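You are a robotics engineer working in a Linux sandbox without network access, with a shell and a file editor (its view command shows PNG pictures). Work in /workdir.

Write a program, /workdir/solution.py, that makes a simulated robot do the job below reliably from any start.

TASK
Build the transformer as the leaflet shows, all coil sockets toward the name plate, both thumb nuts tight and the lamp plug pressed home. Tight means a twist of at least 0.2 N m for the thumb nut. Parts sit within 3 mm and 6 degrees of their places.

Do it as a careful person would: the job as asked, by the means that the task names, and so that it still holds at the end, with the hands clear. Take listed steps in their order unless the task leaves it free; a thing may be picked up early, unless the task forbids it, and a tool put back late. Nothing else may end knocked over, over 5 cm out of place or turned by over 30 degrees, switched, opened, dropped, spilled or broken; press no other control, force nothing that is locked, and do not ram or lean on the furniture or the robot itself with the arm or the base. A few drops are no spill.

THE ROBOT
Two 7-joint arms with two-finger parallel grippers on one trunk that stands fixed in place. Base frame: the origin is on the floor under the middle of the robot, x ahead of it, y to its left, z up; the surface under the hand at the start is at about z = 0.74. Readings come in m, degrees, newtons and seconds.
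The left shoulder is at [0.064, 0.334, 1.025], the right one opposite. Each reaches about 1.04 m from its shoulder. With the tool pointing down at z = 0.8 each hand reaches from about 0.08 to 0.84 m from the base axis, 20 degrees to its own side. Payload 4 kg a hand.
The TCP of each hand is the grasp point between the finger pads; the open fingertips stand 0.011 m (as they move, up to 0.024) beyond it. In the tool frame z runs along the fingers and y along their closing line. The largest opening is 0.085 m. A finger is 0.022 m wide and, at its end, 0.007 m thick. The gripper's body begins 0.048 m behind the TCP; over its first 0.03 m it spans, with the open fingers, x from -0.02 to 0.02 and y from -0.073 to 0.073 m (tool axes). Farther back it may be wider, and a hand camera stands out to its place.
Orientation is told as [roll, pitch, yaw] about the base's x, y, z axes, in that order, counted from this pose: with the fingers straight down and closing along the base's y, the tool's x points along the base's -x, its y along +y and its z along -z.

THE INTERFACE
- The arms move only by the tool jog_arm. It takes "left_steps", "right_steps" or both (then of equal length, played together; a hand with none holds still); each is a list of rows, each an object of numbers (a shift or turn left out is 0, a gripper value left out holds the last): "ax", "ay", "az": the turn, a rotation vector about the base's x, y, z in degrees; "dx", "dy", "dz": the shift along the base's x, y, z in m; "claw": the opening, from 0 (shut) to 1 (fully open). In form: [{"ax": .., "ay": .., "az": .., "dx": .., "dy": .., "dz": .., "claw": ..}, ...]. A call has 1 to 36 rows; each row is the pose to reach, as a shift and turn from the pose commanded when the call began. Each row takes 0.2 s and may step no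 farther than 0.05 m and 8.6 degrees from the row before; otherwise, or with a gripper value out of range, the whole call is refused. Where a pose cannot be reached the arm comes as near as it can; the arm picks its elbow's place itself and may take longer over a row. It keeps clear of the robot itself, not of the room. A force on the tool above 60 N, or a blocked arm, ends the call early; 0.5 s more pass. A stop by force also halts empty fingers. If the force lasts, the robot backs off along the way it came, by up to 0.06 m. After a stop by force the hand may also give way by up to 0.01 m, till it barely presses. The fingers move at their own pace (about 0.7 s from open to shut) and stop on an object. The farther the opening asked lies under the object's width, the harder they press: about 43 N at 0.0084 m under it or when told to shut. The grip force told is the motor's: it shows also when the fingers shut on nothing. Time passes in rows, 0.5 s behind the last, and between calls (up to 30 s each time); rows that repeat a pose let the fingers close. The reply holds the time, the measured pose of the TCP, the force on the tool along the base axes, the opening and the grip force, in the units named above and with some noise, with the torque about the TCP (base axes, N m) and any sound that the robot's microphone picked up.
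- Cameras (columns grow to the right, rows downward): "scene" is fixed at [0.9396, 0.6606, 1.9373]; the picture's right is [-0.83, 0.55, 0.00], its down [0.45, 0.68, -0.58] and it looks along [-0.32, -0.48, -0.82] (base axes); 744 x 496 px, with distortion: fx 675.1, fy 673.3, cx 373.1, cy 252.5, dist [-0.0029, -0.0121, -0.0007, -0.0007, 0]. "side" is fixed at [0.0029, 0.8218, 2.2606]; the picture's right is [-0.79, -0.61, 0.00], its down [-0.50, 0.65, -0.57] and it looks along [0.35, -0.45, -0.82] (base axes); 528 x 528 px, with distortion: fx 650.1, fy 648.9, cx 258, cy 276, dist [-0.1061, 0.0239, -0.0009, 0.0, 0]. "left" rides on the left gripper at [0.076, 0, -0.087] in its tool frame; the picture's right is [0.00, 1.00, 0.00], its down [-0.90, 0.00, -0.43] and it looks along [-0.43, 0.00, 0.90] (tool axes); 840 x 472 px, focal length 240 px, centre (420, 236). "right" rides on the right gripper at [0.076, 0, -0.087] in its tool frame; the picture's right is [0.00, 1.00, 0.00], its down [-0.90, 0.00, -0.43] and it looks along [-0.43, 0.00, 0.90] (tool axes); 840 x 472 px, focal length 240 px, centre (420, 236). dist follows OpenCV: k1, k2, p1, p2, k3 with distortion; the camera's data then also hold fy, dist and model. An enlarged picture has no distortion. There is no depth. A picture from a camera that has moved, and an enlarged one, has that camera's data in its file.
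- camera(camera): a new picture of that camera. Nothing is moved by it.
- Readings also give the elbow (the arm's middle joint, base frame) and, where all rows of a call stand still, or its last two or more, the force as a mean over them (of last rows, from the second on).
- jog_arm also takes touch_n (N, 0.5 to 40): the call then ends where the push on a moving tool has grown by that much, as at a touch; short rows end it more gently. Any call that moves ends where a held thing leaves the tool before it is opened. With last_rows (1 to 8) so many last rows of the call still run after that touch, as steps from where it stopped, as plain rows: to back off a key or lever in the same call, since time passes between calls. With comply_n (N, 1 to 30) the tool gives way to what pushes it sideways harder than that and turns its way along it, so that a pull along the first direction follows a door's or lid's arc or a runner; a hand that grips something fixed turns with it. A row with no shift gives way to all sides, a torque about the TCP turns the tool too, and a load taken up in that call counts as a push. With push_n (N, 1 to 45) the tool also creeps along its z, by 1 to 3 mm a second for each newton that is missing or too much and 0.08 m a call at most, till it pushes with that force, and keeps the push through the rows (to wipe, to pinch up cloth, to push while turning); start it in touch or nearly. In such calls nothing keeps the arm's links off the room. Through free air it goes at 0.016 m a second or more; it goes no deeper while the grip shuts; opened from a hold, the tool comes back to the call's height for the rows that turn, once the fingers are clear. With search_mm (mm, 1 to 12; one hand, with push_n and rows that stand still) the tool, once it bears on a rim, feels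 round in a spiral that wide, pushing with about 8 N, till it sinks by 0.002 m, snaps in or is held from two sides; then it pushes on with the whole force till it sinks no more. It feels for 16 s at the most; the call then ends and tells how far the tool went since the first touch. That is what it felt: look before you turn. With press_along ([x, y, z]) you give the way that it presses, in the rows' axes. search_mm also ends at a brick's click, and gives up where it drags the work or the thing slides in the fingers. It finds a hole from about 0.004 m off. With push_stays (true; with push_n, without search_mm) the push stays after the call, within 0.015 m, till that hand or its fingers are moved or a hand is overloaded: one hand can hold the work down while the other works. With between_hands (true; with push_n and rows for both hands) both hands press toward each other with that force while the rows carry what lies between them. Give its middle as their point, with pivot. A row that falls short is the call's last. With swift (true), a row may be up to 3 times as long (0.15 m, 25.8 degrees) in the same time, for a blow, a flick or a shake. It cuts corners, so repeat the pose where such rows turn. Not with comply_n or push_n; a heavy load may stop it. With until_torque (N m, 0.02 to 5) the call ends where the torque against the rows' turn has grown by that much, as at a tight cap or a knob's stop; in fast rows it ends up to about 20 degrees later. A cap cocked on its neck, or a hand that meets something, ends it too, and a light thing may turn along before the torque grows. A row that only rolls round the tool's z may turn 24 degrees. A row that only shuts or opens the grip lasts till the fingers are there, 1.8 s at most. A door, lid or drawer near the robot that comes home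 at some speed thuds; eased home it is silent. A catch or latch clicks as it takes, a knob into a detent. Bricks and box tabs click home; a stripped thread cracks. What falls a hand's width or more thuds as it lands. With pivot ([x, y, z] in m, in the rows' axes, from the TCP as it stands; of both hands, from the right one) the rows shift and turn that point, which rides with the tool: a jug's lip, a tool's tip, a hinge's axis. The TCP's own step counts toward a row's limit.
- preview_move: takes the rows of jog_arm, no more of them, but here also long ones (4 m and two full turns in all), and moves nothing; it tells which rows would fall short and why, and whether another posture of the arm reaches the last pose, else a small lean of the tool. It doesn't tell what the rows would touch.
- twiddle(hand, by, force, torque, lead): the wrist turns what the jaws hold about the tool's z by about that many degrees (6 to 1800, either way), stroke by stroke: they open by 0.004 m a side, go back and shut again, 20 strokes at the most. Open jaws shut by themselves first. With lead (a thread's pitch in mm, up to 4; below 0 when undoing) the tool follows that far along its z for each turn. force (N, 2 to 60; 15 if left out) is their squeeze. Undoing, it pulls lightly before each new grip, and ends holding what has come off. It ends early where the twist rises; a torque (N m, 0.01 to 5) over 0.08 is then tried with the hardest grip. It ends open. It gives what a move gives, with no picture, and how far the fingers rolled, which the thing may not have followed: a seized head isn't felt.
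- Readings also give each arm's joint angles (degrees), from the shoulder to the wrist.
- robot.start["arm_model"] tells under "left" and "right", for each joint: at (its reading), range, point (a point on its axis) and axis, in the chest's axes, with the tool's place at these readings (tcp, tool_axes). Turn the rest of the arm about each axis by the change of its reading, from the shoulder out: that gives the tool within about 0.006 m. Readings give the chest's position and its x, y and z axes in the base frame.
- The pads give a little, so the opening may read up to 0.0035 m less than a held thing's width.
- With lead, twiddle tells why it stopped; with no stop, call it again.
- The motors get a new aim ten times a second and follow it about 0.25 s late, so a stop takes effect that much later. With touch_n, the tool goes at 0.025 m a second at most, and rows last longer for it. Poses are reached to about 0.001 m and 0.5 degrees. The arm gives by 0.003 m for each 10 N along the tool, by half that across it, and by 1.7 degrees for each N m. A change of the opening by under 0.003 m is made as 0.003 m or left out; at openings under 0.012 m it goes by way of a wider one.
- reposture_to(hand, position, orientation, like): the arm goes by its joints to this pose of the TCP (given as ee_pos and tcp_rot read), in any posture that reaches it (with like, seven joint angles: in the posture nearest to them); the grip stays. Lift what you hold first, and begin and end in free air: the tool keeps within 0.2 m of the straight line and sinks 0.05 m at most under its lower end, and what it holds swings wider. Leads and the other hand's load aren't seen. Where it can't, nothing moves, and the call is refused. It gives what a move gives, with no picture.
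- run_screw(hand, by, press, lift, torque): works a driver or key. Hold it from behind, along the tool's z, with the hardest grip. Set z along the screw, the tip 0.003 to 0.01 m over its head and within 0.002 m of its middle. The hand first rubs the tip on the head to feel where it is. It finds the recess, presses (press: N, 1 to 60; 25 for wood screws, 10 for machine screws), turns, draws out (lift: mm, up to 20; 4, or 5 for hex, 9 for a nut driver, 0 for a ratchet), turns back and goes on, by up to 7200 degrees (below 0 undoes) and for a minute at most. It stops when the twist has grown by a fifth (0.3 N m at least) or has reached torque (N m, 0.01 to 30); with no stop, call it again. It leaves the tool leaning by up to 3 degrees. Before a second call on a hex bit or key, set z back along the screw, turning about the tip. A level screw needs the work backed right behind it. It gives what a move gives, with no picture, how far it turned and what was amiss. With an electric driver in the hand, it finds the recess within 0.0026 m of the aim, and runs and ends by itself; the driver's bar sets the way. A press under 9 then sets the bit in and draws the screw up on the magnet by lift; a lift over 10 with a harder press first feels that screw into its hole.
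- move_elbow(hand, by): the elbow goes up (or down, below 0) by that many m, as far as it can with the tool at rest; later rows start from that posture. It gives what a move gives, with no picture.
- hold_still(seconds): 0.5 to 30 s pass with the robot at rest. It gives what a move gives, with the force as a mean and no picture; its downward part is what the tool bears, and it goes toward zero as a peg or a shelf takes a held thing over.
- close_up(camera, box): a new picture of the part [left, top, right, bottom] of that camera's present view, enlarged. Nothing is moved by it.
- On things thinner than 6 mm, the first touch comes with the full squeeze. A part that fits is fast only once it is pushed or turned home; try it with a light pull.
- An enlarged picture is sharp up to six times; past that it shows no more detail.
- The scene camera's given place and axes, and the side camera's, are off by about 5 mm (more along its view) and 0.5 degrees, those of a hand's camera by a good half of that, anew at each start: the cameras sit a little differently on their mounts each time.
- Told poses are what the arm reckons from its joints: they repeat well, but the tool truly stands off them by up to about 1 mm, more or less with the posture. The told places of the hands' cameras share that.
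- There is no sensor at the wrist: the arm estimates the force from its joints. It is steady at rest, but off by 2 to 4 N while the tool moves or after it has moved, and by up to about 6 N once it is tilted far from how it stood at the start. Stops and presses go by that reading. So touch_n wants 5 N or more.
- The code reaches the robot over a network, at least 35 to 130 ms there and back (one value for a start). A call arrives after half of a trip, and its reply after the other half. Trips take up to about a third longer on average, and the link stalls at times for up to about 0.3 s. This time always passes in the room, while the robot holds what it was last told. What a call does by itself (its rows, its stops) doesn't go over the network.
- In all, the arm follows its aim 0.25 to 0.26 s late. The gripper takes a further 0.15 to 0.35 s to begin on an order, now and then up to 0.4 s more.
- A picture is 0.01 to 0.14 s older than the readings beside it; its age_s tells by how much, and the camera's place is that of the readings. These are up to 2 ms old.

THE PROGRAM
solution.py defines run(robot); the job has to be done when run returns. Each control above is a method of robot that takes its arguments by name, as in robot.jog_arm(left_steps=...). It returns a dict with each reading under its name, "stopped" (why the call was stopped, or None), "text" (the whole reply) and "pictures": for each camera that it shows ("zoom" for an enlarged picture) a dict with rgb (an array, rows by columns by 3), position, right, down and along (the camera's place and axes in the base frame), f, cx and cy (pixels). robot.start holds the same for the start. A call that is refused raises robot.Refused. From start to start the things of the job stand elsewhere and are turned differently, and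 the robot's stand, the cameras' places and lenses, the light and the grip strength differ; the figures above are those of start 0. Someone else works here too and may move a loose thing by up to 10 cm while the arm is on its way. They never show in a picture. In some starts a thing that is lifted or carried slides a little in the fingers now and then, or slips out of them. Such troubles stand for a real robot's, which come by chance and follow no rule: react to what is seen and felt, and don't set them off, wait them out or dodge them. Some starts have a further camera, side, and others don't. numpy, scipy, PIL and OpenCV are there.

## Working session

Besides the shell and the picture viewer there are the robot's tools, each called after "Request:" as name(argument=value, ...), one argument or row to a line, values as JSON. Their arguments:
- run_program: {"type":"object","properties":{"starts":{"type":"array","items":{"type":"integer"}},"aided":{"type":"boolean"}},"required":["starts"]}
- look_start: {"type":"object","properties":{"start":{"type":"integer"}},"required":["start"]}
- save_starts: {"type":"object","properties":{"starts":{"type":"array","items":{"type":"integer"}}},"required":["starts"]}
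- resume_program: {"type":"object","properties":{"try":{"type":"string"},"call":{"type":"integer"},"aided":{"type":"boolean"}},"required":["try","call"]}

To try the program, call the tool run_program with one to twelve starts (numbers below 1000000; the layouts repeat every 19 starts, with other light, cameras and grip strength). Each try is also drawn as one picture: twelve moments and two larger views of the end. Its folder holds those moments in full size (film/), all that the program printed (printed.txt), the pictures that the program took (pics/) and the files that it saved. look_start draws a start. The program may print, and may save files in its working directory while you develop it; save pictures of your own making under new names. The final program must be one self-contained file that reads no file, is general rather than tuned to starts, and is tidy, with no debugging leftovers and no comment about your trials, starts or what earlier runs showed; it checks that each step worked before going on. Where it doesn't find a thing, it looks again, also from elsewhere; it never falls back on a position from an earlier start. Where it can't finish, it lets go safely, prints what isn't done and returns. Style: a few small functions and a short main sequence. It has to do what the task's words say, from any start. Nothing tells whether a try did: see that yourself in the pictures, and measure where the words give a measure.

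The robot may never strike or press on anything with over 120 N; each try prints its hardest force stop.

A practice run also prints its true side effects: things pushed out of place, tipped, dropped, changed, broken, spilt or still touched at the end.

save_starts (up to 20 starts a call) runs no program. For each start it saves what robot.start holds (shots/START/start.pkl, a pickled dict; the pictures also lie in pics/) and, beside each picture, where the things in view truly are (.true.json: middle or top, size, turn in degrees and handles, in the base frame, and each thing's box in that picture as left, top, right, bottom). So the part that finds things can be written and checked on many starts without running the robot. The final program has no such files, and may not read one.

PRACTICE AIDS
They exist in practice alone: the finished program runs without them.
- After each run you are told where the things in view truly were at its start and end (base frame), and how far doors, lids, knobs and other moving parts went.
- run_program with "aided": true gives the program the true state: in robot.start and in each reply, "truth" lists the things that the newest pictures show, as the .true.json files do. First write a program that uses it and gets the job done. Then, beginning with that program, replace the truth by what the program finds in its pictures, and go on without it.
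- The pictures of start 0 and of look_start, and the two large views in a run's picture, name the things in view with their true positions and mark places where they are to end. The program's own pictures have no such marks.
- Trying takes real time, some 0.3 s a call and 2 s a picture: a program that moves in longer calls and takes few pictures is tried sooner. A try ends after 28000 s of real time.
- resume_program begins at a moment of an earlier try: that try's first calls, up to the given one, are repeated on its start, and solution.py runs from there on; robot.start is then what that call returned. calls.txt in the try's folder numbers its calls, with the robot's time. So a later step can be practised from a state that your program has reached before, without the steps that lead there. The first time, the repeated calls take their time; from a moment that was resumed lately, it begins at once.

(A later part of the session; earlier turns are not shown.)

```bash
cd /workdir && cat src/7_work.py; cat dev/build.sh dev/log.py dev/sum.sh
```

```text
# ---------------------------------------------------------------- handling parts

ON_TABLE, ASLANT = (4, 4, 0.3, 0.1, 0.1, 5), (5, 5, 5, 9, 9, 6)
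IN_HAND = (2, 0.3, 2, 0.4, 4, 0.4)
GUIDED, LAID = (0.2, 0.2, 2, 0.3, 0.5, 2), (2, 2, 0.1, 0.1, 0.1, 2)
GOOD_FIT = 0.44
TWIST = 0.35
SHOULDER = 0.02  # the height of the plug's body


def inspect(bench, arm, name):
    """Measures a loose part from close by. It is taken to lie as expected unless another rest or a slant fits clearly better."""
    kind, pose, covers = STEPS[name].kind, bench.loose[name], bench.things(arm, name)
    shape = kind.shape
    view = arm.look(carry(pose, shape.middle + 1.3 * (shape.skin - shape.middle)))
    at = carry(pose, shape.middle) * [1, 1, 0] + carry(pose, shape.skin)[:, 2].min() * Z
    yaw = heading(min(pose[:3, :3].T, key=lambda axis: abs(axis[2])))
    guesses = [lying(shape, rest, at, yaw + turn) for rest in kind.rests for turn in (0, 90, 180, 270)]
    fits = []
    for spread, doubt in ((ON_TABLE, 0), (ASLANT, 0.1)):
        for guess in guesses:
            found, quality = fit_pose(view, shape, guess, spread, covers)
            fits.append((quality - doubt - 0.06 * (guess[2, :3] @ pose[2, :3] < 0.7), found))
        quality, found = max(fits, key=lambda fitted: fitted[0])
        if quality > 0.68:
            break
    if quality < GOOD_FIT:
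        raise Setback(f"the {name} isn't where it was")
    bench.loose[name] = found


def lower(arm, goal, force=10):
    """Brings the hand down till it is at the goal or is held back; tells by how much it is still too high."""
    near = raised(goal, np.clip(arm.pose[2, 3] - goal[2, 3], 0, 0.005))
    arm.play(arm.line(arm.pose, near, 0.004) + arm.line(near, goal, 0.0015) + [goal] * 2, touch_n=force)
    return arm.pose[2, 3] - goal[2, 3]


def push_down(arm, force, rows, **options):
    arm.play([arm.pose] * rows, push_n=force, press_along=[0, 0, -1], **options)


def rise(arm, by):
    """Takes the hand straight up; after a push, the first call does little more than take the load off."""
    goal = arm.drawn_in(raised(arm.pose, by))
    if arm.play(arm.line(arm.pose, goal, 0.01) + [goal] * 2) or apart(arm.pose, goal)[0] > 0.003:
        arm.go(goal, 0.01)


def check_grip(name, grasp):
    if not grasp.arm.grips(grasp.width):
        raise Setback(f"the {name} isn't in the fingers")


def measure_hold(name, grasp, view, spread=IN_HAND):
    """How the part sits in the fingers."""
    hold, quality = fit_pose(view, STEPS[name].kind.shape, grasp.hold, spread, axes=view.hand)
    if quality < GOOD_FIT:
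        raise Setback(f"the {name} isn't seen in the fingers")
    return grasp._replace(hold=hold)


def on_base(arm, pose):
    return (abs(carry(inv(arm.base), pose[:3, 3])[:2]) < (0.045, 0.09)).all()


def drag(bench, name):
    """Draws a part that is shut in out into the open, with the fingertips on top of it."""
    arm, at, shift = plan_drag(bench, name)
    bench.travel(arm, raised(at, 0.025), TIPS_GAP)
    lower(arm, raised(at, -0.01), 5)
    arm.play(arm.line(arm.pose, frame(shift) @ arm.pose, 0.003), push_n=6, press_along=[0, 0, -1])
    rise(arm, 0.04)
    bench.loose[name] = frame(shift) @ bench.loose[name]


def size_up(bench, name):
    """Looks at a loose part from over the grasp that it calls for; gives that grasp and where to put the part."""
    rests, watcher = STEPS[name].kind.rests, None
    for _ in range(5):
        grasp, goal = plan(bench, name, bench.loose[name], rests) or (None, None)
        if grasp and watcher and grasp.arm is watcher[0] and apart(grasp.pose, watcher[1])[1] < 30:
            return grasp, goal
        if watcher and not grasp:
            drag(bench, name)
        watcher = (grasp or plan_drag(bench, name))[:2]
        bench.travel(watcher[0], bench.clear(watcher[0], raised(watcher[1], 0.07)), OPEN)
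        inspect(bench, watcher[0], name)
    raise Setback(f"no good grasp is found for the {name}")


def pick(bench, name):
    """Takes a loose part up; gives the grasp and the pose that it is to be put in."""
    grasp, goal = size_up(bench, name)
    arm, pose = grasp.arm, bench.loose[name]
    bench.travel(arm, raised(grasp.pose, 0.035), opening(bench, name, grasp, pose, grasp.pose))
    if lower(arm, grasp.pose) > 0.002:
        raise Setback(f"the fingers met something on the way to the {name}")
    arm.set_gap(grasp.width - 0.011)
    check_grip(name, grasp)
    grasp = measure_hold(name, grasp, arm.look(carry(pose, STEPS[name].kind.shape.skin)))
    bench.held = name, grasp
    del bench.loose[name]
    rise(arm, 0.03 + STEPS[name].slide * MM * on_base(arm, pose))
    check_grip(name, grasp)
    return grasp, goal


def release(bench, arm):
    arm.set_gap(min(OPEN, arm.gap + 0.009))
    bench.held = None
    rise(arm, 0.05)


def lay_down(bench, name, grasp, goal):
    """Puts the held part on the table."""
    arm, at = grasp.arm, goal @ inv(grasp.hold)
    bench.travel(arm, raised(at, 0.025), load=[(STEPS[name].kind.shape, grasp.hold)])
    lower(arm, raised(at, -0.001))
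    release(bench, arm)
    bench.loose[name] = goal


def around(pose, shape, margin=0.05):
    """Points that a picture must hold to show a thing with its surroundings."""
    return carry(pose, np.vstack([shape.skin, shape.middle + margin * np.r_[np.eye(3), -np.eye(3)]]))


def footing(bench, arm, name, view, covers):
    """The base's pose by this picture; for the plug, the pose that goes with the coil whose sockets take it."""
    if STEPS[name].kind is not PLUG:
        return base_as_seen(bench, arm, view, covers)
    others = [thing for thing in bench.standing(arm) if thing[0] is not YELLOW.shape] + covers
    coil, _ = fit_pose(view, YELLOW.shape, arm.base @ bench.built["yellow coil"], (1, 1, 0.5, 0.3, 0.5, 1.5), others)
    return coil @ inv(seat_of("yellow coil"))


def hover(bench, name, seat):
    """Brings the held part just over the way into its seat, by eye; gives the hand's pose with the part home."""
    grasp, step = bench.held[1], STEPS[name]
    arm, shape = grasp.arm, step.kind.shape
    bench.travel(arm, raised(seat @ inv(grasp.hold), step.slide * MM + 0.03), load=[(shape, grasp.hold)])
    view = arm.look(np.vstack([around(seat, shape), carry(arm.pose @ grasp.hold, shape.skin)]))
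    grasp = measure_hold(name, grasp, view)
    bench.held = name, grasp
    at = footing(bench, arm, name, view, [(shape, view.hand @ grasp.hold)]) @ inv(arm.base) @ seat @ inv(grasp.hold)
    arm.go(raised(at, step.slide * MM + 0.006), 0.008)
    return at


def insert(bench, name, seat):
    """Slides the held part into its seat as far as a light push takes it, and lets go."""
    grasp, step = bench.held[1], STEPS[name]
    arm = grasp.arm
    for _ in range(3):
        at = hover(bench, name, seat)
        end = raised(at, step.proud * MM)
        if lower(arm, raised(end, -0.002), 18) > 0.004 and arm.grips(grasp.width):
            push_down(arm, 15, 3, search_mm=4)
        check_grip(name, grasp)
        if arm.pose[2, 3] - end[2, 3] < 0.0025:
            return release(bench, arm)
        rise(arm, at[2, 3] + step.slide * MM + 0.02 - arm.pose[2, 3])
    raise Setback(f"the {name} doesn't go into its place")


def fetch(bench, name):
    """Takes a loose part to its seat, by way of free spots where it has to be taken anew."""
    for _ in range(5):
        grasp, goal = pick(bench, name)
        if on_base(grasp.arm, goal):
            return insert(bench, name, goal)
        lay_down(bench, name, grasp, goal)
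    raise Setback(f"the {name} doesn't come to lie right")


def see_in_seat(bench, name):
    """The arm that looked and the part's pose in the base's axes; that is None unless it is in its seat or on the way in."""
    step, seat = STEPS[name], seat_of(name)
    arm, shape = min(bench.arms, key=lambda arm: arm.parked), step.kind.shape
    yaw = 0 if step.kind is PLUG else heading(arm.pose[:, 1]) - 90
    bench.travel(arm, bench.clear(arm, tool(carry(arm.base @ seat, (shape.high + 0.055) * Z), yaw)), OPEN)
    view = arm.look(around(arm.base @ seat, shape))
    base = footing(bench, arm, name, view, [(shape, arm.base @ seat)])
    guesses = [base @ raised(seat, up * MM) for up in range(0, step.slide + 1, 5)]
    pose, quality = best_fit(view, shape, guesses, GUIDED if step.slide else LAID, bench.standing(arm))
    return arm, inv(base) @ pose if quality > GOOD_FIT else None


def screw_down(bench, arm, pose):
    """Turns a nut that sits on its stud till it is tight."""
    point, _, width = NUT.pinches[0]
    at = tool(carry(arm.base @ pose, point + (fingertip(width) - BITE) * Z), heading(arm.to_wrist(arm.base @ pose)) + 180)
    bench.travel(arm, raised(at, 0.03), width + 0.012)
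    if lower(arm, at) > 0.002:
        raise Setback("the fingers met something on the way to the nut")
    for _ in range(6):
        stopped = arm.call("twiddle", hand=arm.name, by=900, lead=1, torque=TWIST)
        if stopped:
            break
    rise(arm, 0.05)
    if "torque asked for" not in (stopped or ""):
        raise Setback(f"the nut doesn't get tight: {stopped}")


def press_home(bench, arm, pose):
    """Presses on the plug's shoulders, with a finger on either side of the bulb, till it snaps in."""
    gap = 0.02
    at = tool(carry(arm.base @ pose, (SHOULDER + fingertip(gap)) * Z), 0)
    bench.travel(arm, raised(at, 0.03), gap)
    lower(arm, raised(at, -0.003), 6)
    for force in range(20, 46, 5):
        push_down(arm, force, 10)
        if "snap" in arm.state["text"]:
            break
    rise(arm, 0.04)


def build_in(bench, name):
    """Brings a part to its seat, fastens it if it is a nut or the plug, and checks by eye that it sits right."""
    if name in bench.loose:
        fetch(bench, name)
    arm, pose = see_in_seat(bench, name)
    if pose is not None and STEPS[name].proud:
        (press_home if STEPS[name].kind is PLUG else screw_down)(bench, arm, pose)
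        arm, pose = see_in_seat(bench, name)
    if pose is None:
        raise Setback(f"the {name} isn't seen in its place")
    off = inv(seat_of(name)) @ pose
    if np.linalg.norm(off[:2, 3]) > 0.0022 or abs(off[2, 3]) > 0.003 or apart(LEVEL, off)[1] > 4:
        raise Setback(f"the {name} doesn't sit right")
    bench.built[name] = pose


def free_hands(bench):
    """Lays down what a hand still holds, and takes the hand up from where it is."""
    if bench.held and bench.held[1].arm.grips(bench.held[1].width):
        name, grasp = bench.held
        spots = (stage for rest in STEPS[name].kind.rests for stage in stages(bench, name, rest))
        lay_down(bench, name, grasp, next(stage for stage in spots if can_put(bench, name, grasp, stage)))
    for arm in bench.arms:
        if not arm.parked:
            release(bench, arm)


def recover(bench, name, aside):
    """Frees the hands and looks the table over. A part that isn't found there is then sought in its seat."""
    free_hands(bench)
    look_again(bench, name, aside)


def persist(bench, name):
    """Builds a part in, beginning anew after a setback."""
    for aside in (None, 0.17, 0.06, 0.28, 0.17):
        try:
            if aside:
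                recover(bench, name, aside)
            return build_in(bench, name)
        except Setback as setback:
            print(f"{name}: {setback}")
    raise Setback(f"the {name} can't be built in")


def run(robot):
    bench = Bench(robot)
    try:
        take_stock(bench)
        for name in STEPS:
            persist(bench, name)
    except Setback as setback:
        print("gave up:", setback)
        free_hands(bench)
    for arm in bench.arms:
        bench.park(arm)
#!/bin/bash
cd /workdir; cat src/*.py > solution.py; cp solution.py dev/sol.py
for f in "$@"; do cat dev/$f.py >> solution.py; done
python3 -c "import ast;ast.parse(open('solution.py').read())"


# ---- dev logging
import pickle, time, json, warnings; warnings.simplefilter("ignore")
np.set_printoptions(precision=2,suppress=True,linewidth=220)
_LOG=open('log.txt','w'); _N=[0]; _T0=time.time(); _SAVE=[True]
def log(*a):
    print(*a,file=_LOG,flush=True)
def ps(T): return f"{(T[:3,3]*1000).round(1)} {Rotation.from_matrix(T[:3,:3]).as_euler('xyz',degrees=True).round(2)}"
def tp(T): return ps(T@DOWN)
_call=Arm.call
def call(self,control,**k):
    r=_call(self,control,**k); _N[0]+=1
    rows=k.get(self.name+'_steps'); opt={a:b for a,b in k.items() if not a.endswith('_steps') and a not in('like','position','orientation')}
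    extra=[l for l in self.state['text'].split('\n') if not l.startswith(('t:','left_','right_','chest','left joints','right joints','stops so far'))]
    log(f"  #{_N[0]} t{self.state['t']} {self.name[0]} {control[:4]}{len(rows) if rows else ''} {opt or ''} -> {tp(self.pose)} F{self.read('ft_force')} M{self.read('moment')} g{self.gap*1000:.1f}/{self.read('finger_force')} q{self.read('joint angles').round().astype(int).tolist()} L{self.leeway(self.read('elbow')):.2f}",*[e[:150] for e in extra],'|S' if r else '')
    return r
Arm.call=call
_look=Arm.look
def look(self,points=None):
    v=_look(self,points); _N[0]+=1; v.n=_N[0]; log(f"  #{_N[0]} look {self.name} f={v.f:.0f}"); return v
Arm.look=look
def overlay(sight,x,img=None):
    view,shape,place,covers=sight; pose,eye=place(x),view.pose[:3,3]
    img=np.ascontiguousarray(view.rgb[:,:,::-1].astype(np.uint8)) if img is None else img
    seen=np.flatnonzero(shape.seen_from(carry(inv(pose),eye)))
    for cover,at in covers: seen=seen[~cover.hides(carry(inv(at)@pose,shape.points[seen]),carry(inv(at),eye))]
    for u in view.pixels(carry(pose,shape.points[seen])):
        if abs(u).max()<5000: cv2.circle(img,(int(round(u[0]*8)),int(round(u[1]*8))),7,(255,0,255),-1,cv2.LINE_AA,3)
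    return img
def sname(shape):
    for n,v in globals().items():
        if v is shape or isinstance(v,Kind) and v.shape is shape: return n
    return 'X'
_fit=fit; _BEST={}
def fit(sights,spread):
    t=time.time(); x,q=_fit(sights,spread)
    log(f"     fit {'+'.join(sname(s.shape) for s in sights)} q={q:.2f} x={x} n={len(gather(sights,x,0.5)[0])} {time.time()-t:.1f}s")
    for s in sights:
        key=f"f{getattr(s.view,'n',0):03d}_{sname(s.shape)}"
        if _SAVE[0] and q>=_BEST.get(key,0)-0.03: _BEST[key]=q; cv2.imwrite(key+'.jpg',overlay(s,x),[1,90])
    return x,q

_plan=plan; _D=[0]
def plan(bench,name,pose,rests):
    t=time.time(); _D[0]+=1
    try: r=_plan(bench,name,pose,rests)
    finally: _D[0]-=1
    if not _D[0]: log(f"   plan {name} at {ps(pose)}:",r and f"{r[0].arm.name} w{r[0].width*1000:.0f} {tp(r[0].pose)} -> {tp(r[1]@inv(r[0].hold))}",f"{time.time()-t:.1f}s")
    return r
_fp=find_parts
def find_parts(bench,arm,views,sought=None):
    pickle.dump([(v.rgb.astype(np.uint8),v.f,v.centre,v.hand,v.pose) for v in views]+[arm.base,bench.leaflet,bench.built,sought],open(f'survey{_N[0]}.pkl','wb')); _fp(bench,arm,views,sought)
    log('   found',{n[:7]:(carry(p,STEPS[n].kind.shape.middle)*1000).round().astype(int).tolist() for n,p in bench.loose.items()})

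def print(*a,file=None,flush=False,_p=print):
    if file is None: _p('>>',*a,file=_LOG,flush=True)
    _p(*a,file=file,flush=flush)
_REC=[]
_fit_pose=fit_pose
def fit_pose(view,shape,pose,spread,covers=(),axes=LEVEL):
    r=_fit_pose(view,shape,pose,spread,covers,axes)
    _REC.append(dict(n=view.n,f=view.f,centre=view.centre,hand=view.hand,pose=view.pose,gap=view.gap,shape=sname(shape),guess=pose,spread=spread,covers=[(sname(s),p) for s,p in covers],axes=axes,result=r))
    pickle.dump(_REC,open('fits.pkl','wb')); return r
_look2=Arm.look
def look(self,points=None):
    v=_look2(self,points); v.gap=self.gap; cv2.imwrite(f'v{v.n:03d}.png',v.rgb[:,:,::-1].astype(np.uint8),[16,1]); return v
Arm.look=look
def checkpoint(b):
    d=dict(arms=[{k:v for k,v in vars(a).items() if k!='robot'} for a in b.arms],bench={k:v for k,v in vars(b).items() if k not in('arms','held')},n=_N[0],
           held=b.held and (b.held[0],b.arms.index(b.held[1].arm),tuple(b.held[1][1:])))
    pickle.dump(d,open(f'ck{_N[0]}.pkl','wb')); log('checkpoint',_N[0])
def restore(robot):
    d=pickle.loads(_CK); b=Bench.__new__(Bench); vars(b).update(d['bench']); b.arms=[]; _N[0]=d['n']
    for v in d['arms']:
        a=Arm.__new__(Arm); vars(a).update(v); a.robot=robot; b.arms.append(a)
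        if a.name+'_ee_pos' in robot.start: a.state=robot.start
    b.held=d['held'] and (d['held'][0],Grasp(b.arms[d['held'][1]],*d['held'][2]))
    return b

_bi=build_in
def build_in(b,n):
    log('==',n); checkpoint(b); _bi(b,n); log('built',n,ps(b.built[n]))
_sis=see_in_seat
def see_in_seat(b,n):
    r=_sis(b,n); log('   in seat',r[1] is not None and ps(inv(seat_of(n))@r[1])); return r

_Bench_init=Bench.__init__; _TR={}
def _binit(self,robot):
    class Spy:
        Refused=robot.Refused; start=robot.start
        def __getattr__(s,k):
            def f(**a):
                r=getattr(robot,k)(**a)
                for t in r.get('truth') or []:
                    if isinstance(t,dict):
                        key=t['name']; val=(tuple(round(c*1000) for c in t.get('centre',())),t.get('yaw'),tuple(round(c*1000) for c in t.get('size',())))
                        if val not in _TR.setdefault(key,set()): _TR[key].add(val); log('       truth',key,*val,{k:v for k,v in t.items() if k not in('name','centre','yaw','size','box')} or '')
                return r
            return f
    _Bench_init(self,Spy())
Bench.__init__=_binit
#!/bin/bash
for d in /workdir/runs/$1_*; do echo "--- $(basename $d) $(grep -E '^  #.* t[0-9]' $d/log.txt | tail -1 | cut -d' ' -f3-4) built $(grep -c '^built' $d/log.txt)"; grep -E "^>>|\|S" $d/log.txt | grep -v "torque asked" | sed -E 's/ q\[[^]]*\]//; s/ M\[[^]]*\]//; s/the force on the tool changed.*/touch/' | cut -c1-${2:-230}; done
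```

```bash
cd /workdir && dev/build.sh log
```

```text
(no output)
```

Request:
run_program(
  starts=[19,31,37,25,32,35,26,21,22,24,28,34],
  aided=true,
)

```text
start 19: the program crashed; ended at 1010 s after 311 calls; force stops 0; side effects: none; picture: runs/019_start19/film.png
truly, at the start (base frame, m): horseshoe core middle [0.739, 0.243, 0.776], turned -174.0 degrees; red coil middle [0.715, 0.154, 0.764], turned 140.0 degrees; green coil middle [0.755, 0.05, 0.752], turned 74.0 degrees; yellow coil middle [0.597, -0.187, 0.752], turned 168.0 degrees; iron yoke middle [0.522, 0.334, 0.75], turned 81.0 degrees; clamp bar middle [0.448, 0.048, 0.745], turned -152.0 degrees; thumb nut middle [0.613, 0.269, 0.747], turned -151.0 degrees; thumb nut middle [0.608, -0.269, 0.747], turned 101.0 degrees; lamp plug middle [0.437, -0.134, 0.749], turned -129.0 degrees
truly, at the end (base frame, m): horseshoe core middle [0.635, -0.01, 0.788], turned -90.0 degrees; red coil middle [0.632, 0.026, 0.796], turned -90.0 degrees; green coil middle [0.632, -0.045, 0.784], turned -90.0 degrees; yellow coil middle [0.621, -0.045, 0.808], turned -90.0 degrees; iron yoke middle [0.635, -0.01, 0.834], turned -90.0 degrees; clamp bar middle [0.635, -0.01, 0.849], turned -90.0 degrees; thumb nut middle [0.635, 0.072, 0.861], turned -83.0 degrees; thumb nut middle [0.635, -0.092, 0.861], turned 120.0 degrees; lamp plug middle [0.437, -0.134, 0.749], turned -129.0 degrees; lamp holder middle [0.69, -0.29, 0.75], turned -90.0 degrees; blue resistor middle [0.537, 0.607, 0.765], turned -90.0 degrees; white link plug middle [0.599, 0.607, 0.765], turned -90.0 degrees
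core: the left hand didn't get through: stopped in row 8 (left hand): the held thing left the tool; the commanded pose is now the measured one
green coil: the right hand didn't get through: stopped in row 10 (right hand): the held thing left the tool; the commanded pose is now the measured one
lamp plug: the right hand didn't get through: it fell short
lamp plug: the right hand didn't get through: it fell short
lamp plug: the right hand didn't get through: it fell short
lamp plug: the right hand didn't get through: it fell short
lamp plug: the right hand didn't get through: it fell short
gave up: the lamp plug can't be built in
Traceback (most recent call last):
  File "solution.py", line 1177, in run
    persist(bench, name)
    ~~~~~~~^^^^^^^^^^^^^
  File "solution.py", line 1169, in persist
    raise Setback(f"the {name} can't be built in")
<run_path>.Setback: the lamp plug can't be built in

During handling of the above exception, another exception occurred:

Traceback (most recent call last):
  File "solution.py", line 1180, in run
    free_hands(bench)
    ~~~~~~~~~~^^^^^^^
  File "solution.py", line 1151, in free_hands
    release(bench, arm)
    ~~~~~~~^^^^^^^^^^^^
  File "solution.py", line 1020, in release
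    rise(arm, 0.05)
    ~~~~^^^^^^^^^^^
  File "solution.py", line 955, in rise
    arm.go(goal, 0.01)
    ~~~~~~^^^^^^^^^^^^
  File "solution.py", line 617, in go
    self.follow([self.drawn_in(pose) for pose in self.line(self.pose, goal, step)])
    ~~~~~~~~~~~^^^^^^^^^^^^^^^^^^^^^^^^^^^^^^^^^^^^^^^^^^^^^^^^^^^^^^^^^^^^^^^^^^^^
  File "solution.py", line 614, in follow
    raise Setback(f"the {self.name} hand didn't get through: {stopped or 'it fell short'}")
<run_path>.Setback: the right hand didn't get through: it fell short

start 31: the program ran to its end; ended at 1083 s after 335 calls; force stops 0; side effects: none; picture: runs/019_start31/film.png
truly, at the start (base frame, m): horseshoe core middle [0.707, 0.256, 0.776], turned -76.0 degrees; red coil middle [0.754, 0.109, 0.764], turned 175.0 degrees; green coil middle [0.775, -0.086, 0.752], turned 141.0 degrees; yellow coil middle [0.871, -0.236, 0.752], turned 175.0 degrees; iron yoke middle [0.707, 0.432, 0.75], turned 167.0 degrees; clamp bar middle [0.436, 0.062, 0.745], turned -127.0 degrees; thumb nut middle [0.76, 0.177, 0.747], turned 10.0 degrees; thumb nut middle [0.595, -0.159, 0.747], turned -96.0 degrees; lamp plug middle [0.551, 0.018, 0.749], turned -154.0 degrees; lamp holder middle [0.69, -0.24, 0.75], turned -90.0 degrees
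truly, at the end (base frame, m): horseshoe core middle [0.635, 0.041, 0.788], turned -90.0 degrees; red coil middle [0.63, 0.076, 0.796], turned -90.0 degrees; green coil middle [0.632, 0.006, 0.784], turned -90.0 degrees; yellow coil middle [0.621, 0.006, 0.808], turned -89.0 degrees; iron yoke middle [0.634, 0.041, 0.834], turned 90.0 degrees; clamp bar middle [0.635, 0.041, 0.849], turned -90.0 degrees; thumb nut middle [0.635, -0.042, 0.861], turned -13.0 degrees; thumb nut middle [0.635, 0.122, 0.861], turned -133.0 degrees; lamp plug middle [0.595, 0.006, 0.831], turned 91.0 degrees; blue resistor middle [0.537, 0.657, 0.765], turned -90.0 degrees
red coil: no good grasp is found for the red coil

start 37: the program ran to its end; ended at 912 s after 264 calls; force stops 0; side effects: none; picture: runs/019_start37/film.png
truly, at the start (base frame, m): horseshoe core middle [0.669, 0.197, 0.776], turned -129.0 degrees; red coil middle [0.628, 0.3, 0.764], turned 36.0 degrees; green coil middle [0.63, -0.209, 0.752], turned -125.0 degrees; yellow coil middle [0.483, -0.011, 0.752], turned -9.0 degrees; iron yoke middle [0.499, 0.116, 0.75], turned -71.0 degrees; clamp bar middle [0.752, 0.03, 0.745], turned 104.0 degrees; thumb nut middle [0.436, 0.281, 0.747], turned -60.0 degrees; thumb nut middle [0.434, -0.211, 0.747], turned -25.0 degrees; lamp plug middle [0.496, -0.136, 0.749], turned -131.0 degrees
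truly, at the end (base frame, m): horseshoe core middle [0.635, -0.01, 0.788], turned 90.0 degrees; red coil middle [0.632, 0.026, 0.796], turned -90.0 degrees; green coil middle [0.632, -0.044, 0.784], turned -92.0 degrees; yellow coil middle [0.621, -0.045, 0.808], turned -90.0 degrees; iron yoke middle [0.636, -0.009, 0.834], turned -90.0 degrees; clamp bar middle [0.636, -0.01, 0.849], turned 90.0 degrees; thumb nut middle [0.635, 0.072, 0.861], turned -14.0 degrees; thumb nut middle [0.635, -0.092, 0.861], turned -7.0 degrees; lamp plug middle [0.596, -0.045, 0.831], turned 90.0 degrees; blue resistor middle [0.537, 0.607, 0.765], turned -90.0 degrees; white link plug middle [0.599, 0.607, 0.765], turned -90.0 degrees
right nut: the right nut isn't in the fingers

start 25: the program ran to its end; ended at 905 s after 257 calls; force stops 0; side effects: none; picture: runs/019_start25/film.png
truly, at the start (base frame, m): horseshoe core middle [0.671, 0.361, 0.776], turned -125.0 degrees; red coil middle [0.652, 0.184, 0.764], turned 30.0 degrees; green coil middle [0.728, -0.146, 0.752], turned -86.0 degrees; yellow coil middle [0.629, -0.447, 0.752], turned -63.0 degrees; iron yoke middle [0.463, 0.085, 0.75], turned -5.0 degrees; clamp bar middle [0.435, -0.009, 0.745], turned 21.0 degrees; thumb nut middle [0.503, 0.148, 0.747], turned 154.0 degrees; thumb nut middle [0.67, -0.252, 0.747], turned 106.0 degrees; lamp plug middle [0.508, -0.165, 0.749], turned -180.0 degrees; blue resistor middle [0.537, 0.557, 0.765], turned -90.0 degrees; white link plug middle [0.599, 0.557, 0.765], turned -90.0 degrees
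truly, at the end (base frame, m): horseshoe core middle [0.635, -0.06, 0.788], turned 90.0 degrees; red coil middle [0.631, -0.024, 0.796], turned -90.0 degrees; green coil middle [0.632, -0.096, 0.784], turned -90.0 degrees; yellow coil middle [0.622, -0.095, 0.808], turned -90.0 degrees; iron yoke middle [0.635, -0.061, 0.834], turned -90.0 degrees; clamp bar middle [0.635, -0.061, 0.849], turned 90.0 degrees; thumb nut middle [0.635, -0.142, 0.861], turned 129.0 degrees; thumb nut middle [0.635, 0.022, 0.861], turned 134.0 degrees; lamp plug middle [0.596, -0.095, 0.831], turned 90.0 degrees; blue resistor middle [0.537, 0.557, 0.765], turned -90.0 degrees; white link plug middle [0.599, 0.557, 0.765], turned -90.0 degrees
yoke: the fingers met something on the way to the yoke

start 32: the program ran to its end; ended at 870 s after 237 calls; force stops 0; side effects: none; picture: runs/019_start32/film.png
truly, at the start (base frame, m): horseshoe core middle [0.468, 0.226, 0.776], turned -73.0 degrees; red coil middle [0.703, 0.385, 0.764], turned 29.0 degrees; green coil middle [0.594, -0.18, 0.752], turned 59.0 degrees; yellow coil middle [0.692, -0.168, 0.752], turned -10.0 degrees; iron yoke middle [0.773, 0.23, 0.75], turned -43.0 degrees; clamp bar middle [0.409, -0.124, 0.745], turned 50.0 degrees; thumb nut middle [0.627, 0.23, 0.747], turned -105.0 degrees; thumb nut middle [0.703, -0.292, 0.747], turned -9.0 degrees; lamp plug middle [0.507, -0.296, 0.749], turned 178.0 degrees
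truly, at the end (base frame, m): horseshoe core middle [0.585, -0.01, 0.788], turned -90.0 degrees; red coil middle [0.581, 0.025, 0.796], turned -90.0 degrees; green coil middle [0.582, -0.046, 0.784], turned -90.0 degrees; yellow coil middle [0.572, -0.046, 0.808], turned -90.0 degrees; iron yoke middle [0.585, -0.011, 0.834], turned -89.0 degrees; clamp bar middle [0.586, -0.01, 0.849], turned 90.0 degrees; thumb nut middle [0.585, 0.072, 0.861], turned -59.0 degrees; thumb nut middle [0.585, -0.092, 0.861], turned 1.0 degrees; lamp plug middle [0.546, -0.046, 0.831], turned 90.0 degrees; blue resistor middle [0.487, 0.607, 0.765], turned -90.0 degrees; white link plug middle [0.549, 0.607, 0.765], turned -90.0 degrees; black transistor middle [0.611, 0.609, 0.765], turned -90.0 degrees; parts holder middle [0.58, 0.64, 0.75], turned -90.0 degrees

start 35: the program ran to its end; ended at 917 s after 267 calls; force stops 0; side effects: none; picture: runs/019_start35/film.png
truly, at the start (base frame, m): horseshoe core middle [0.523, 0.122, 0.776], turned -83.0 degrees; red coil middle [0.6, 0.143, 0.764], turned -51.0 degrees; green coil middle [0.718, -0.026, 0.752], turned -18.0 degrees; yellow coil middle [0.482, -0.216, 0.752], turned -20.0 degrees; iron yoke middle [0.413, 0.119, 0.75], turned -168.0 degrees; clamp bar middle [0.342, -0.06, 0.745], turned 46.0 degrees; thumb nut middle [0.707, 0.088, 0.747], turned 158.0 degrees; thumb nut middle [0.475, -0.297, 0.747], turned 34.0 degrees; lamp plug middle [0.736, -0.375, 0.749], turned -4.0 degrees; lamp holder middle [0.64, -0.34, 0.75], turned -90.0 degrees; transformer leaflet middle [0.902, 0.025, 0.873], turned -95.0 degrees
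truly, at the end (base frame, m): horseshoe core middle [0.585, -0.06, 0.788], turned -90.0 degrees; red coil middle [0.581, -0.025, 0.796], turned -90.0 degrees; green coil middle [0.583, -0.096, 0.784], turned -90.0 degrees; yellow coil middle [0.572, -0.096, 0.808], turned -90.0 degrees; iron yoke middle [0.585, -0.061, 0.834], turned 90.0 degrees; clamp bar middle [0.586, -0.061, 0.849], turned 90.0 degrees; thumb nut middle [0.585, -0.142, 0.861], turned -99.0 degrees; thumb nut middle [0.585, 0.022, 0.861], turned 53.0 degrees; lamp plug middle [0.546, -0.096, 0.831], turned 90.0 degrees; blue resistor middle [0.487, 0.557, 0.765], turned -90.0 degrees; white link plug middle [0.549, 0.557, 0.765], turned -90.0 degrees; black transistor middle [0.611, 0.559, 0.765], turned -90.0 degrees; parts holder middle [0.58, 0.59, 0.75], turned -90.0 degrees
left nut: the left nut isn't in the fingers

start 26: the program crashed; ended at 642 s after 322 calls; force stops 0; side effects: none; picture: runs/019_start26/film.png
truly, at the start (base frame, m): horseshoe core middle [0.661, 0.301, 0.776], turned -121.0 degrees; red coil middle [0.521, 0.237, 0.764], turned -96.0 degrees; green coil middle [0.7, 0.053, 0.752], turned 51.0 degrees; yellow coil middle [0.791, -0.299, 0.752], turned -170.0 degrees; iron yoke middle [0.743, 0.245, 0.75], turned 83.0 degrees; clamp bar middle [0.375, 0.007, 0.745], turned -175.0 degrees; thumb nut middle [0.54, 0.314, 0.747], turned 117.0 degrees; thumb nut middle [0.543, -0.137, 0.747], turned -29.0 degrees; lamp plug middle [0.552, -0.304, 0.749], turned 170.0 degrees; lamp holder middle [0.64, -0.24, 0.75], turned -90.0 degrees
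truly, at the end (base frame, m): horseshoe core middle [0.585, 0.04, 0.788], turned 90.0 degrees; red coil middle [0.581, 0.075, 0.796], turned -90.0 degrees; green coil middle [0.582, 0.004, 0.784], turned -90.0 degrees; yellow coil middle [0.571, 0.005, 0.808], turned -90.0 degrees; iron yoke middle [0.415, 0.119, 0.75], turned 90.0 degrees; clamp bar middle [0.375, 0.007, 0.745], turned -175.0 degrees; thumb nut middle [0.54, 0.314, 0.747], turned 117.0 degrees; thumb nut middle [0.534, -0.085, 0.747], turned -126.0 degrees; lamp plug middle [0.552, -0.304, 0.749], turned 170.0 degrees; transformer leaflet middle [0.887, 0.081, 0.873], turned -94.0 degrees; lamp holder middle [0.64, -0.24, 0.75], turned -90.0 degrees; blue resistor middle [0.487, 0.657, 0.765], turned -90.0 degrees; white link plug middle [0.549, 0.657, 0.765], turned -90.0 degrees
green coil: the green coil isn't in the fingers
yellow coil: the right hand didn't get through: stopped in row 4 (right hand): the held thing left the tool; the commanded pose is now the measured one
yoke: the left hand didn't get through: it fell short
yoke: the left hand didn't get through: it fell short
yoke: the right hand didn't get through: it fell short
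yoke: the right hand didn't get through: it fell short
yoke: the right hand didn't get through: it fell short
gave up: the yoke can't be built in
Traceback (most recent call last):
  File "solution.py", line 1177, in run
    persist(bench, name)
    ~~~~~~~^^^^^^^^^^^^^
  File "solution.py", line 1169, in persist
    raise Setback(f"the {name} can't be built in")
<run_path>.Setback: the yoke can't be built in

During handling of the above exception, another exception occurred:

Traceback (most recent call last):
  File "solution.py", line 1180, in run
    free_hands(bench)
    ~~~~~~~~~~^^^^^^^
  File "solution.py", line 1151, in free_hands
    release(bench, arm)
    ~~~~~~~^^^^^^^^^^^^
  File "solution.py", line 1020, in release
    rise(arm, 0.05)
    ~~~~^^^^^^^^^^^
  File "solution.py", line 955, in rise
    arm.go(goal, 0.01)
    ~~~~~~^^^^^^^^^^^^
  File "solution.py", line 617, in go
    self.follow([self.drawn_in(pose) for pose in self.line(self.pose, goal, step)])
    ~~~~~~~~~~~^^^^^^^^^^^^^^^^^^^^^^^^^^^^^^^^^^^^^^^^^^^^^^^^^^^^^^^^^^^^^^^^^^^^
  File "solution.py", line 614, in follow
    raise Setback(f"the {self.name} hand didn't get through: {stopped or 'it fell short'}")
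<run_path>.Setback: the right hand didn't get through: it fell short

start 21: the program ran to its end; ended at 930 s after 295 calls; force stops 0; side effects: none; picture: runs/019_start21/film.png
truly, at the start (base frame, m): horseshoe core middle [0.611, 0.287, 0.776], turned -110.0 degrees; red coil middle [0.761, 0.162, 0.764], turned -90.0 degrees; green coil middle [0.364, -0.095, 0.752], turned 73.0 degrees; yellow coil middle [0.558, -0.379, 0.752], turned 26.0 degrees; iron yoke middle [0.717, -0.172, 0.75], turned -135.0 degrees; clamp bar middle [0.483, 0.069, 0.745], turned 37.0 degrees; thumb nut middle [0.543, 0.176, 0.747], turned 176.0 degrees; thumb nut middle [0.527, -0.288, 0.747], turned 155.0 degrees; lamp plug middle [0.371, -0.244, 0.749], turned -58.0 degrees; lamp holder middle [0.64, -0.39, 0.75], turned -90.0 degrees
truly, at the end (base frame, m): horseshoe core middle [0.585, -0.11, 0.788], turned 90.0 degrees; red coil middle [0.581, -0.075, 0.796], turned -90.0 degrees; green coil middle [0.582, -0.146, 0.784], turned -90.0 degrees; yellow coil middle [0.572, -0.144, 0.808], turned -91.0 degrees; iron yoke middle [0.585, -0.11, 0.834], turned 90.0 degrees; clamp bar middle [0.585, -0.111, 0.849], turned 90.0 degrees; thumb nut middle [0.585, -0.028, 0.861], turned 96.0 degrees; thumb nut middle [0.585, -0.192, 0.861], turned 139.0 degrees; lamp plug middle [0.546, -0.144, 0.831], turned 89.0 degrees; blue resistor middle [0.487, 0.507, 0.765], turned -90.0 degrees; white link plug middle [0.549, 0.507, 0.765], turned -90.0 degrees; parts holder middle [0.58, 0.54, 0.75], turned -90.0 degrees; black transistor middle [0.611, 0.509, 0.765], turned -90.0 degrees
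lamp plug: the lamp plug isn't where it was

start 22: the program ran to its end; ended at 926 s after 265 calls; force stops 0; side effects: none; picture: runs/019_start22/film.png
truly, at the start (base frame, m): horseshoe core middle [0.671, -0.087, 0.776], turned -94.0 degrees; red coil middle [0.549, 0.117, 0.764], turned 151.0 degrees; green coil middle [0.554, -0.244, 0.752], turned -156.0 degrees; yellow coil middle [0.437, -0.186, 0.752], turned 104.0 degrees; iron yoke middle [0.629, 0.293, 0.75], turned 34.0 degrees; clamp bar middle [0.373, 0.118, 0.745], turned -31.0 degrees; thumb nut middle [0.727, 0.103, 0.747], turned 115.0 degrees; thumb nut middle [0.462, -0.076, 0.747], turned -100.0 degrees; lamp plug middle [0.624, -0.471, 0.749], turned -176.0 degrees
truly, at the end (base frame, m): horseshoe core middle [0.585, -0.06, 0.788], turned -90.0 degrees; red coil middle [0.581, -0.025, 0.796], turned -90.0 degrees; green coil middle [0.582, -0.096, 0.784], turned -90.0 degrees; yellow coil middle [0.571, -0.096, 0.808], turned -90.0 degrees; iron yoke middle [0.586, -0.06, 0.834], turned -90.0 degrees; clamp bar middle [0.586, -0.06, 0.849], turned -90.0 degrees; thumb nut middle [0.585, 0.022, 0.861], turned 168.0 degrees; thumb nut middle [0.585, -0.142, 0.861], turned -81.0 degrees; lamp plug middle [0.545, -0.096, 0.831], turned 90.0 degrees; blue resistor middle [0.487, 0.557, 0.765], turned -90.0 degrees; white link plug middle [0.549, 0.557, 0.765], turned -90.0 degrees; black transistor middle [0.611, 0.559, 0.765], turned -90.0 degrees; parts holder middle [0.58, 0.59, 0.75], turned -90.0 degrees
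yoke: the yoke isn't where it was

start 24: the program ran to its end; ended at 843 s after 229 calls; force stops 0; side effects: none; picture: runs/019_start24/film.png
truly, at the start (base frame, m): horseshoe core middle [0.428, 0.032, 0.776], turned 42.0 degrees; red coil middle [0.702, 0.048, 0.764], turned -72.0 degrees; green coil middle [0.592, -0.174, 0.752], turned -119.0 degrees; yellow coil middle [0.539, -0.289, 0.752], turned 132.0 degrees; iron yoke middle [0.389, 0.234, 0.75], turned 98.0 degrees; clamp bar middle [0.414, -0.164, 0.745], turned -3.0 degrees; thumb nut middle [0.604, 0.277, 0.747], turned -105.0 degrees; thumb nut middle [0.432, -0.102, 0.747], turned 30.0 degrees; lamp plug middle [0.728, -0.159, 0.749], turned -152.0 degrees; lamp holder middle [0.64, -0.29, 0.75], turned -90.0 degrees
truly, at the end (base frame, m): horseshoe core middle [0.585, -0.01, 0.788], turned 91.0 degrees; red coil middle [0.581, 0.024, 0.796], turned -89.0 degrees; green coil middle [0.582, -0.045, 0.784], turned -90.0 degrees; yellow coil middle [0.571, -0.045, 0.808], turned -90.0 degrees; iron yoke middle [0.585, -0.01, 0.834], turned -89.0 degrees; clamp bar middle [0.584, -0.011, 0.849], turned -90.0 degrees; thumb nut middle [0.585, 0.072, 0.861], turned -144.0 degrees; thumb nut middle [0.585, -0.092, 0.861], turned 26.0 degrees; lamp plug middle [0.545, -0.045, 0.831], turned 90.0 degrees; blue resistor middle [0.487, 0.607, 0.765], turned -90.0 degrees; white link plug middle [0.549, 0.607, 0.765], turned -90.0 degrees; black transistor middle [0.611, 0.609, 0.765], turned -90.0 degrees; parts holder middle [0.58, 0.64, 0.75], turned -90.0 degrees

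start 28: the program ran to its end; ended at 957 s after 287 calls; force stops 0; side effects: none; picture: runs/019_start28/film.png
truly, at the start (base frame, m): horseshoe core middle [0.665, 0.311, 0.776], turned -147.0 degrees; red coil middle [0.489, 0.075, 0.764], turned -103.0 degrees; green coil middle [0.569, -0.201, 0.752], turned -4.0 degrees; yellow coil middle [0.629, -0.409, 0.752], turned 38.0 degrees; iron yoke middle [0.57, 0.256, 0.75], turned -122.0 degrees; clamp bar middle [0.427, -0.136, 0.745], turned -179.0 degrees; thumb nut middle [0.367, 0.165, 0.747], turned -87.0 degrees; thumb nut middle [0.712, -0.401, 0.747], turned 40.0 degrees; lamp plug middle [0.446, -0.227, 0.749], turned -81.0 degrees
truly, at the end (base frame, m): horseshoe core middle [0.635, -0.01, 0.788], turned 91.0 degrees; red coil middle [0.631, 0.025, 0.796], turned -90.0 degrees; green coil middle [0.632, -0.045, 0.784], turned -90.0 degrees; yellow coil middle [0.622, -0.046, 0.808], turned -90.0 degrees; iron yoke middle [0.635, -0.011, 0.834], turned 90.0 degrees; clamp bar middle [0.635, -0.01, 0.849], turned -90.0 degrees; thumb nut middle [0.635, 0.072, 0.861], turned -122.0 degrees; thumb nut middle [0.635, -0.092, 0.861], turned 57.0 degrees; lamp plug middle [0.596, -0.046, 0.831], turned 90.0 degrees; blue resistor middle [0.537, 0.607, 0.765], turned -90.0 degrees; white link plug middle [0.599, 0.607, 0.765], turned -90.0 degrees
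red coil: the red coil isn't seen in the fingers

start 34: the program crashed; ended at 865 s after 214 calls; force stops 0; side effects: none; picture: runs/019_start34/film.png
truly, at the start (base frame, m): horseshoe core middle [0.687, 0.189, 0.776], turned -55.0 degrees; red coil middle [0.549, 0.211, 0.764], turned -111.0 degrees; green coil middle [0.714, -0.028, 0.752], turned -77.0 degrees; yellow coil middle [0.601, -0.413, 0.752], turned 25.0 degrees; iron yoke middle [0.418, 0.062, 0.75], turned 89.0 degrees; clamp bar middle [0.479, 0.049, 0.745], turned 77.0 degrees; thumb nut middle [0.682, 0.083, 0.747], turned 173.0 degrees; thumb nut middle [0.561, -0.18, 0.747], turned 15.0 degrees; lamp plug middle [0.439, -0.175, 0.749], turned -11.0 degrees; lamp holder middle [0.64, -0.29, 0.75], turned -90.0 degrees
truly, at the end (base frame, m): horseshoe core middle [0.585, -0.01, 0.788], turned -90.0 degrees; red coil middle [0.581, 0.025, 0.796], turned -90.0 degrees; green coil middle [0.581, -0.045, 0.784], turned -90.0 degrees; yellow coil middle [0.571, -0.045, 0.808], turned -90.0 degrees; iron yoke middle [0.586, -0.01, 0.834], turned -90.0 degrees; clamp bar middle [0.585, -0.009, 0.849], turned 89.0 degrees; thumb nut middle [0.585, 0.072, 0.861], turned -72.0 degrees; thumb nut middle [0.561, -0.18, 0.747], turned 15.0 degrees; lamp plug middle [0.439, -0.175, 0.749], turned -11.0 degrees; transformer leaflet middle [0.901, 0.011, 0.873], turned -85.0 degrees
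left nut: the left hand didn't get through: stopped in row 6 (left hand): the held thing left the tool; the commanded pose is now the measured one
left nut: the nut doesn't get tight: None
left nut: the left hand didn't get through: it fell short
left nut: the left hand didn't get through: it fell short
left nut: the left hand didn't get through: it fell short
gave up: the left nut can't be built in
Traceback (most recent call last):
  File "solution.py", line 1177, in run
    persist(bench, name)
    ~~~~~~~^^^^^^^^^^^^^
  File "solution.py", line 1169, in persist
    raise Setback(f"the {name} can't be built in")
<run_path>.Setback: the left nut can't be built in

During handling of the above exception, another exception occurred:

Traceback (most recent call last):
  File "solution.py", line 1180, in run
    free_hands(bench)
    ~~~~~~~~~~^^^^^^^
  File "solution.py", line 1151, in free_hands
    release(bench, arm)
    ~~~~~~~^^^^^^^^^^^^
  File "solution.py", line 1020, in release
    rise(arm, 0.05)
    ~~~~^^^^^^^^^^^
  File "solution.py", line 955, in rise
    arm.go(goal, 0.01)
    ~~~~~~^^^^^^^^^^^^
  File "solution.py", line 617, in go
    self.follow([self.drawn_in(pose) for pose in self.line(self.pose, goal, step)])
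    ~~~~~~~~~~~^^^^^^^^^^^^^^^^^^^^^^^^^^^^^^^^^^^^^^^^^^^^^^^^^^^^^^^^^^^^^^^^^^^^
  File "solution.py", line 614, in follow
    raise Setback(f"the {self.name} hand didn't get through: {stopped or 'it fell short'}")
<run_path>.Setback: the left hand didn't get through: it fell short
```

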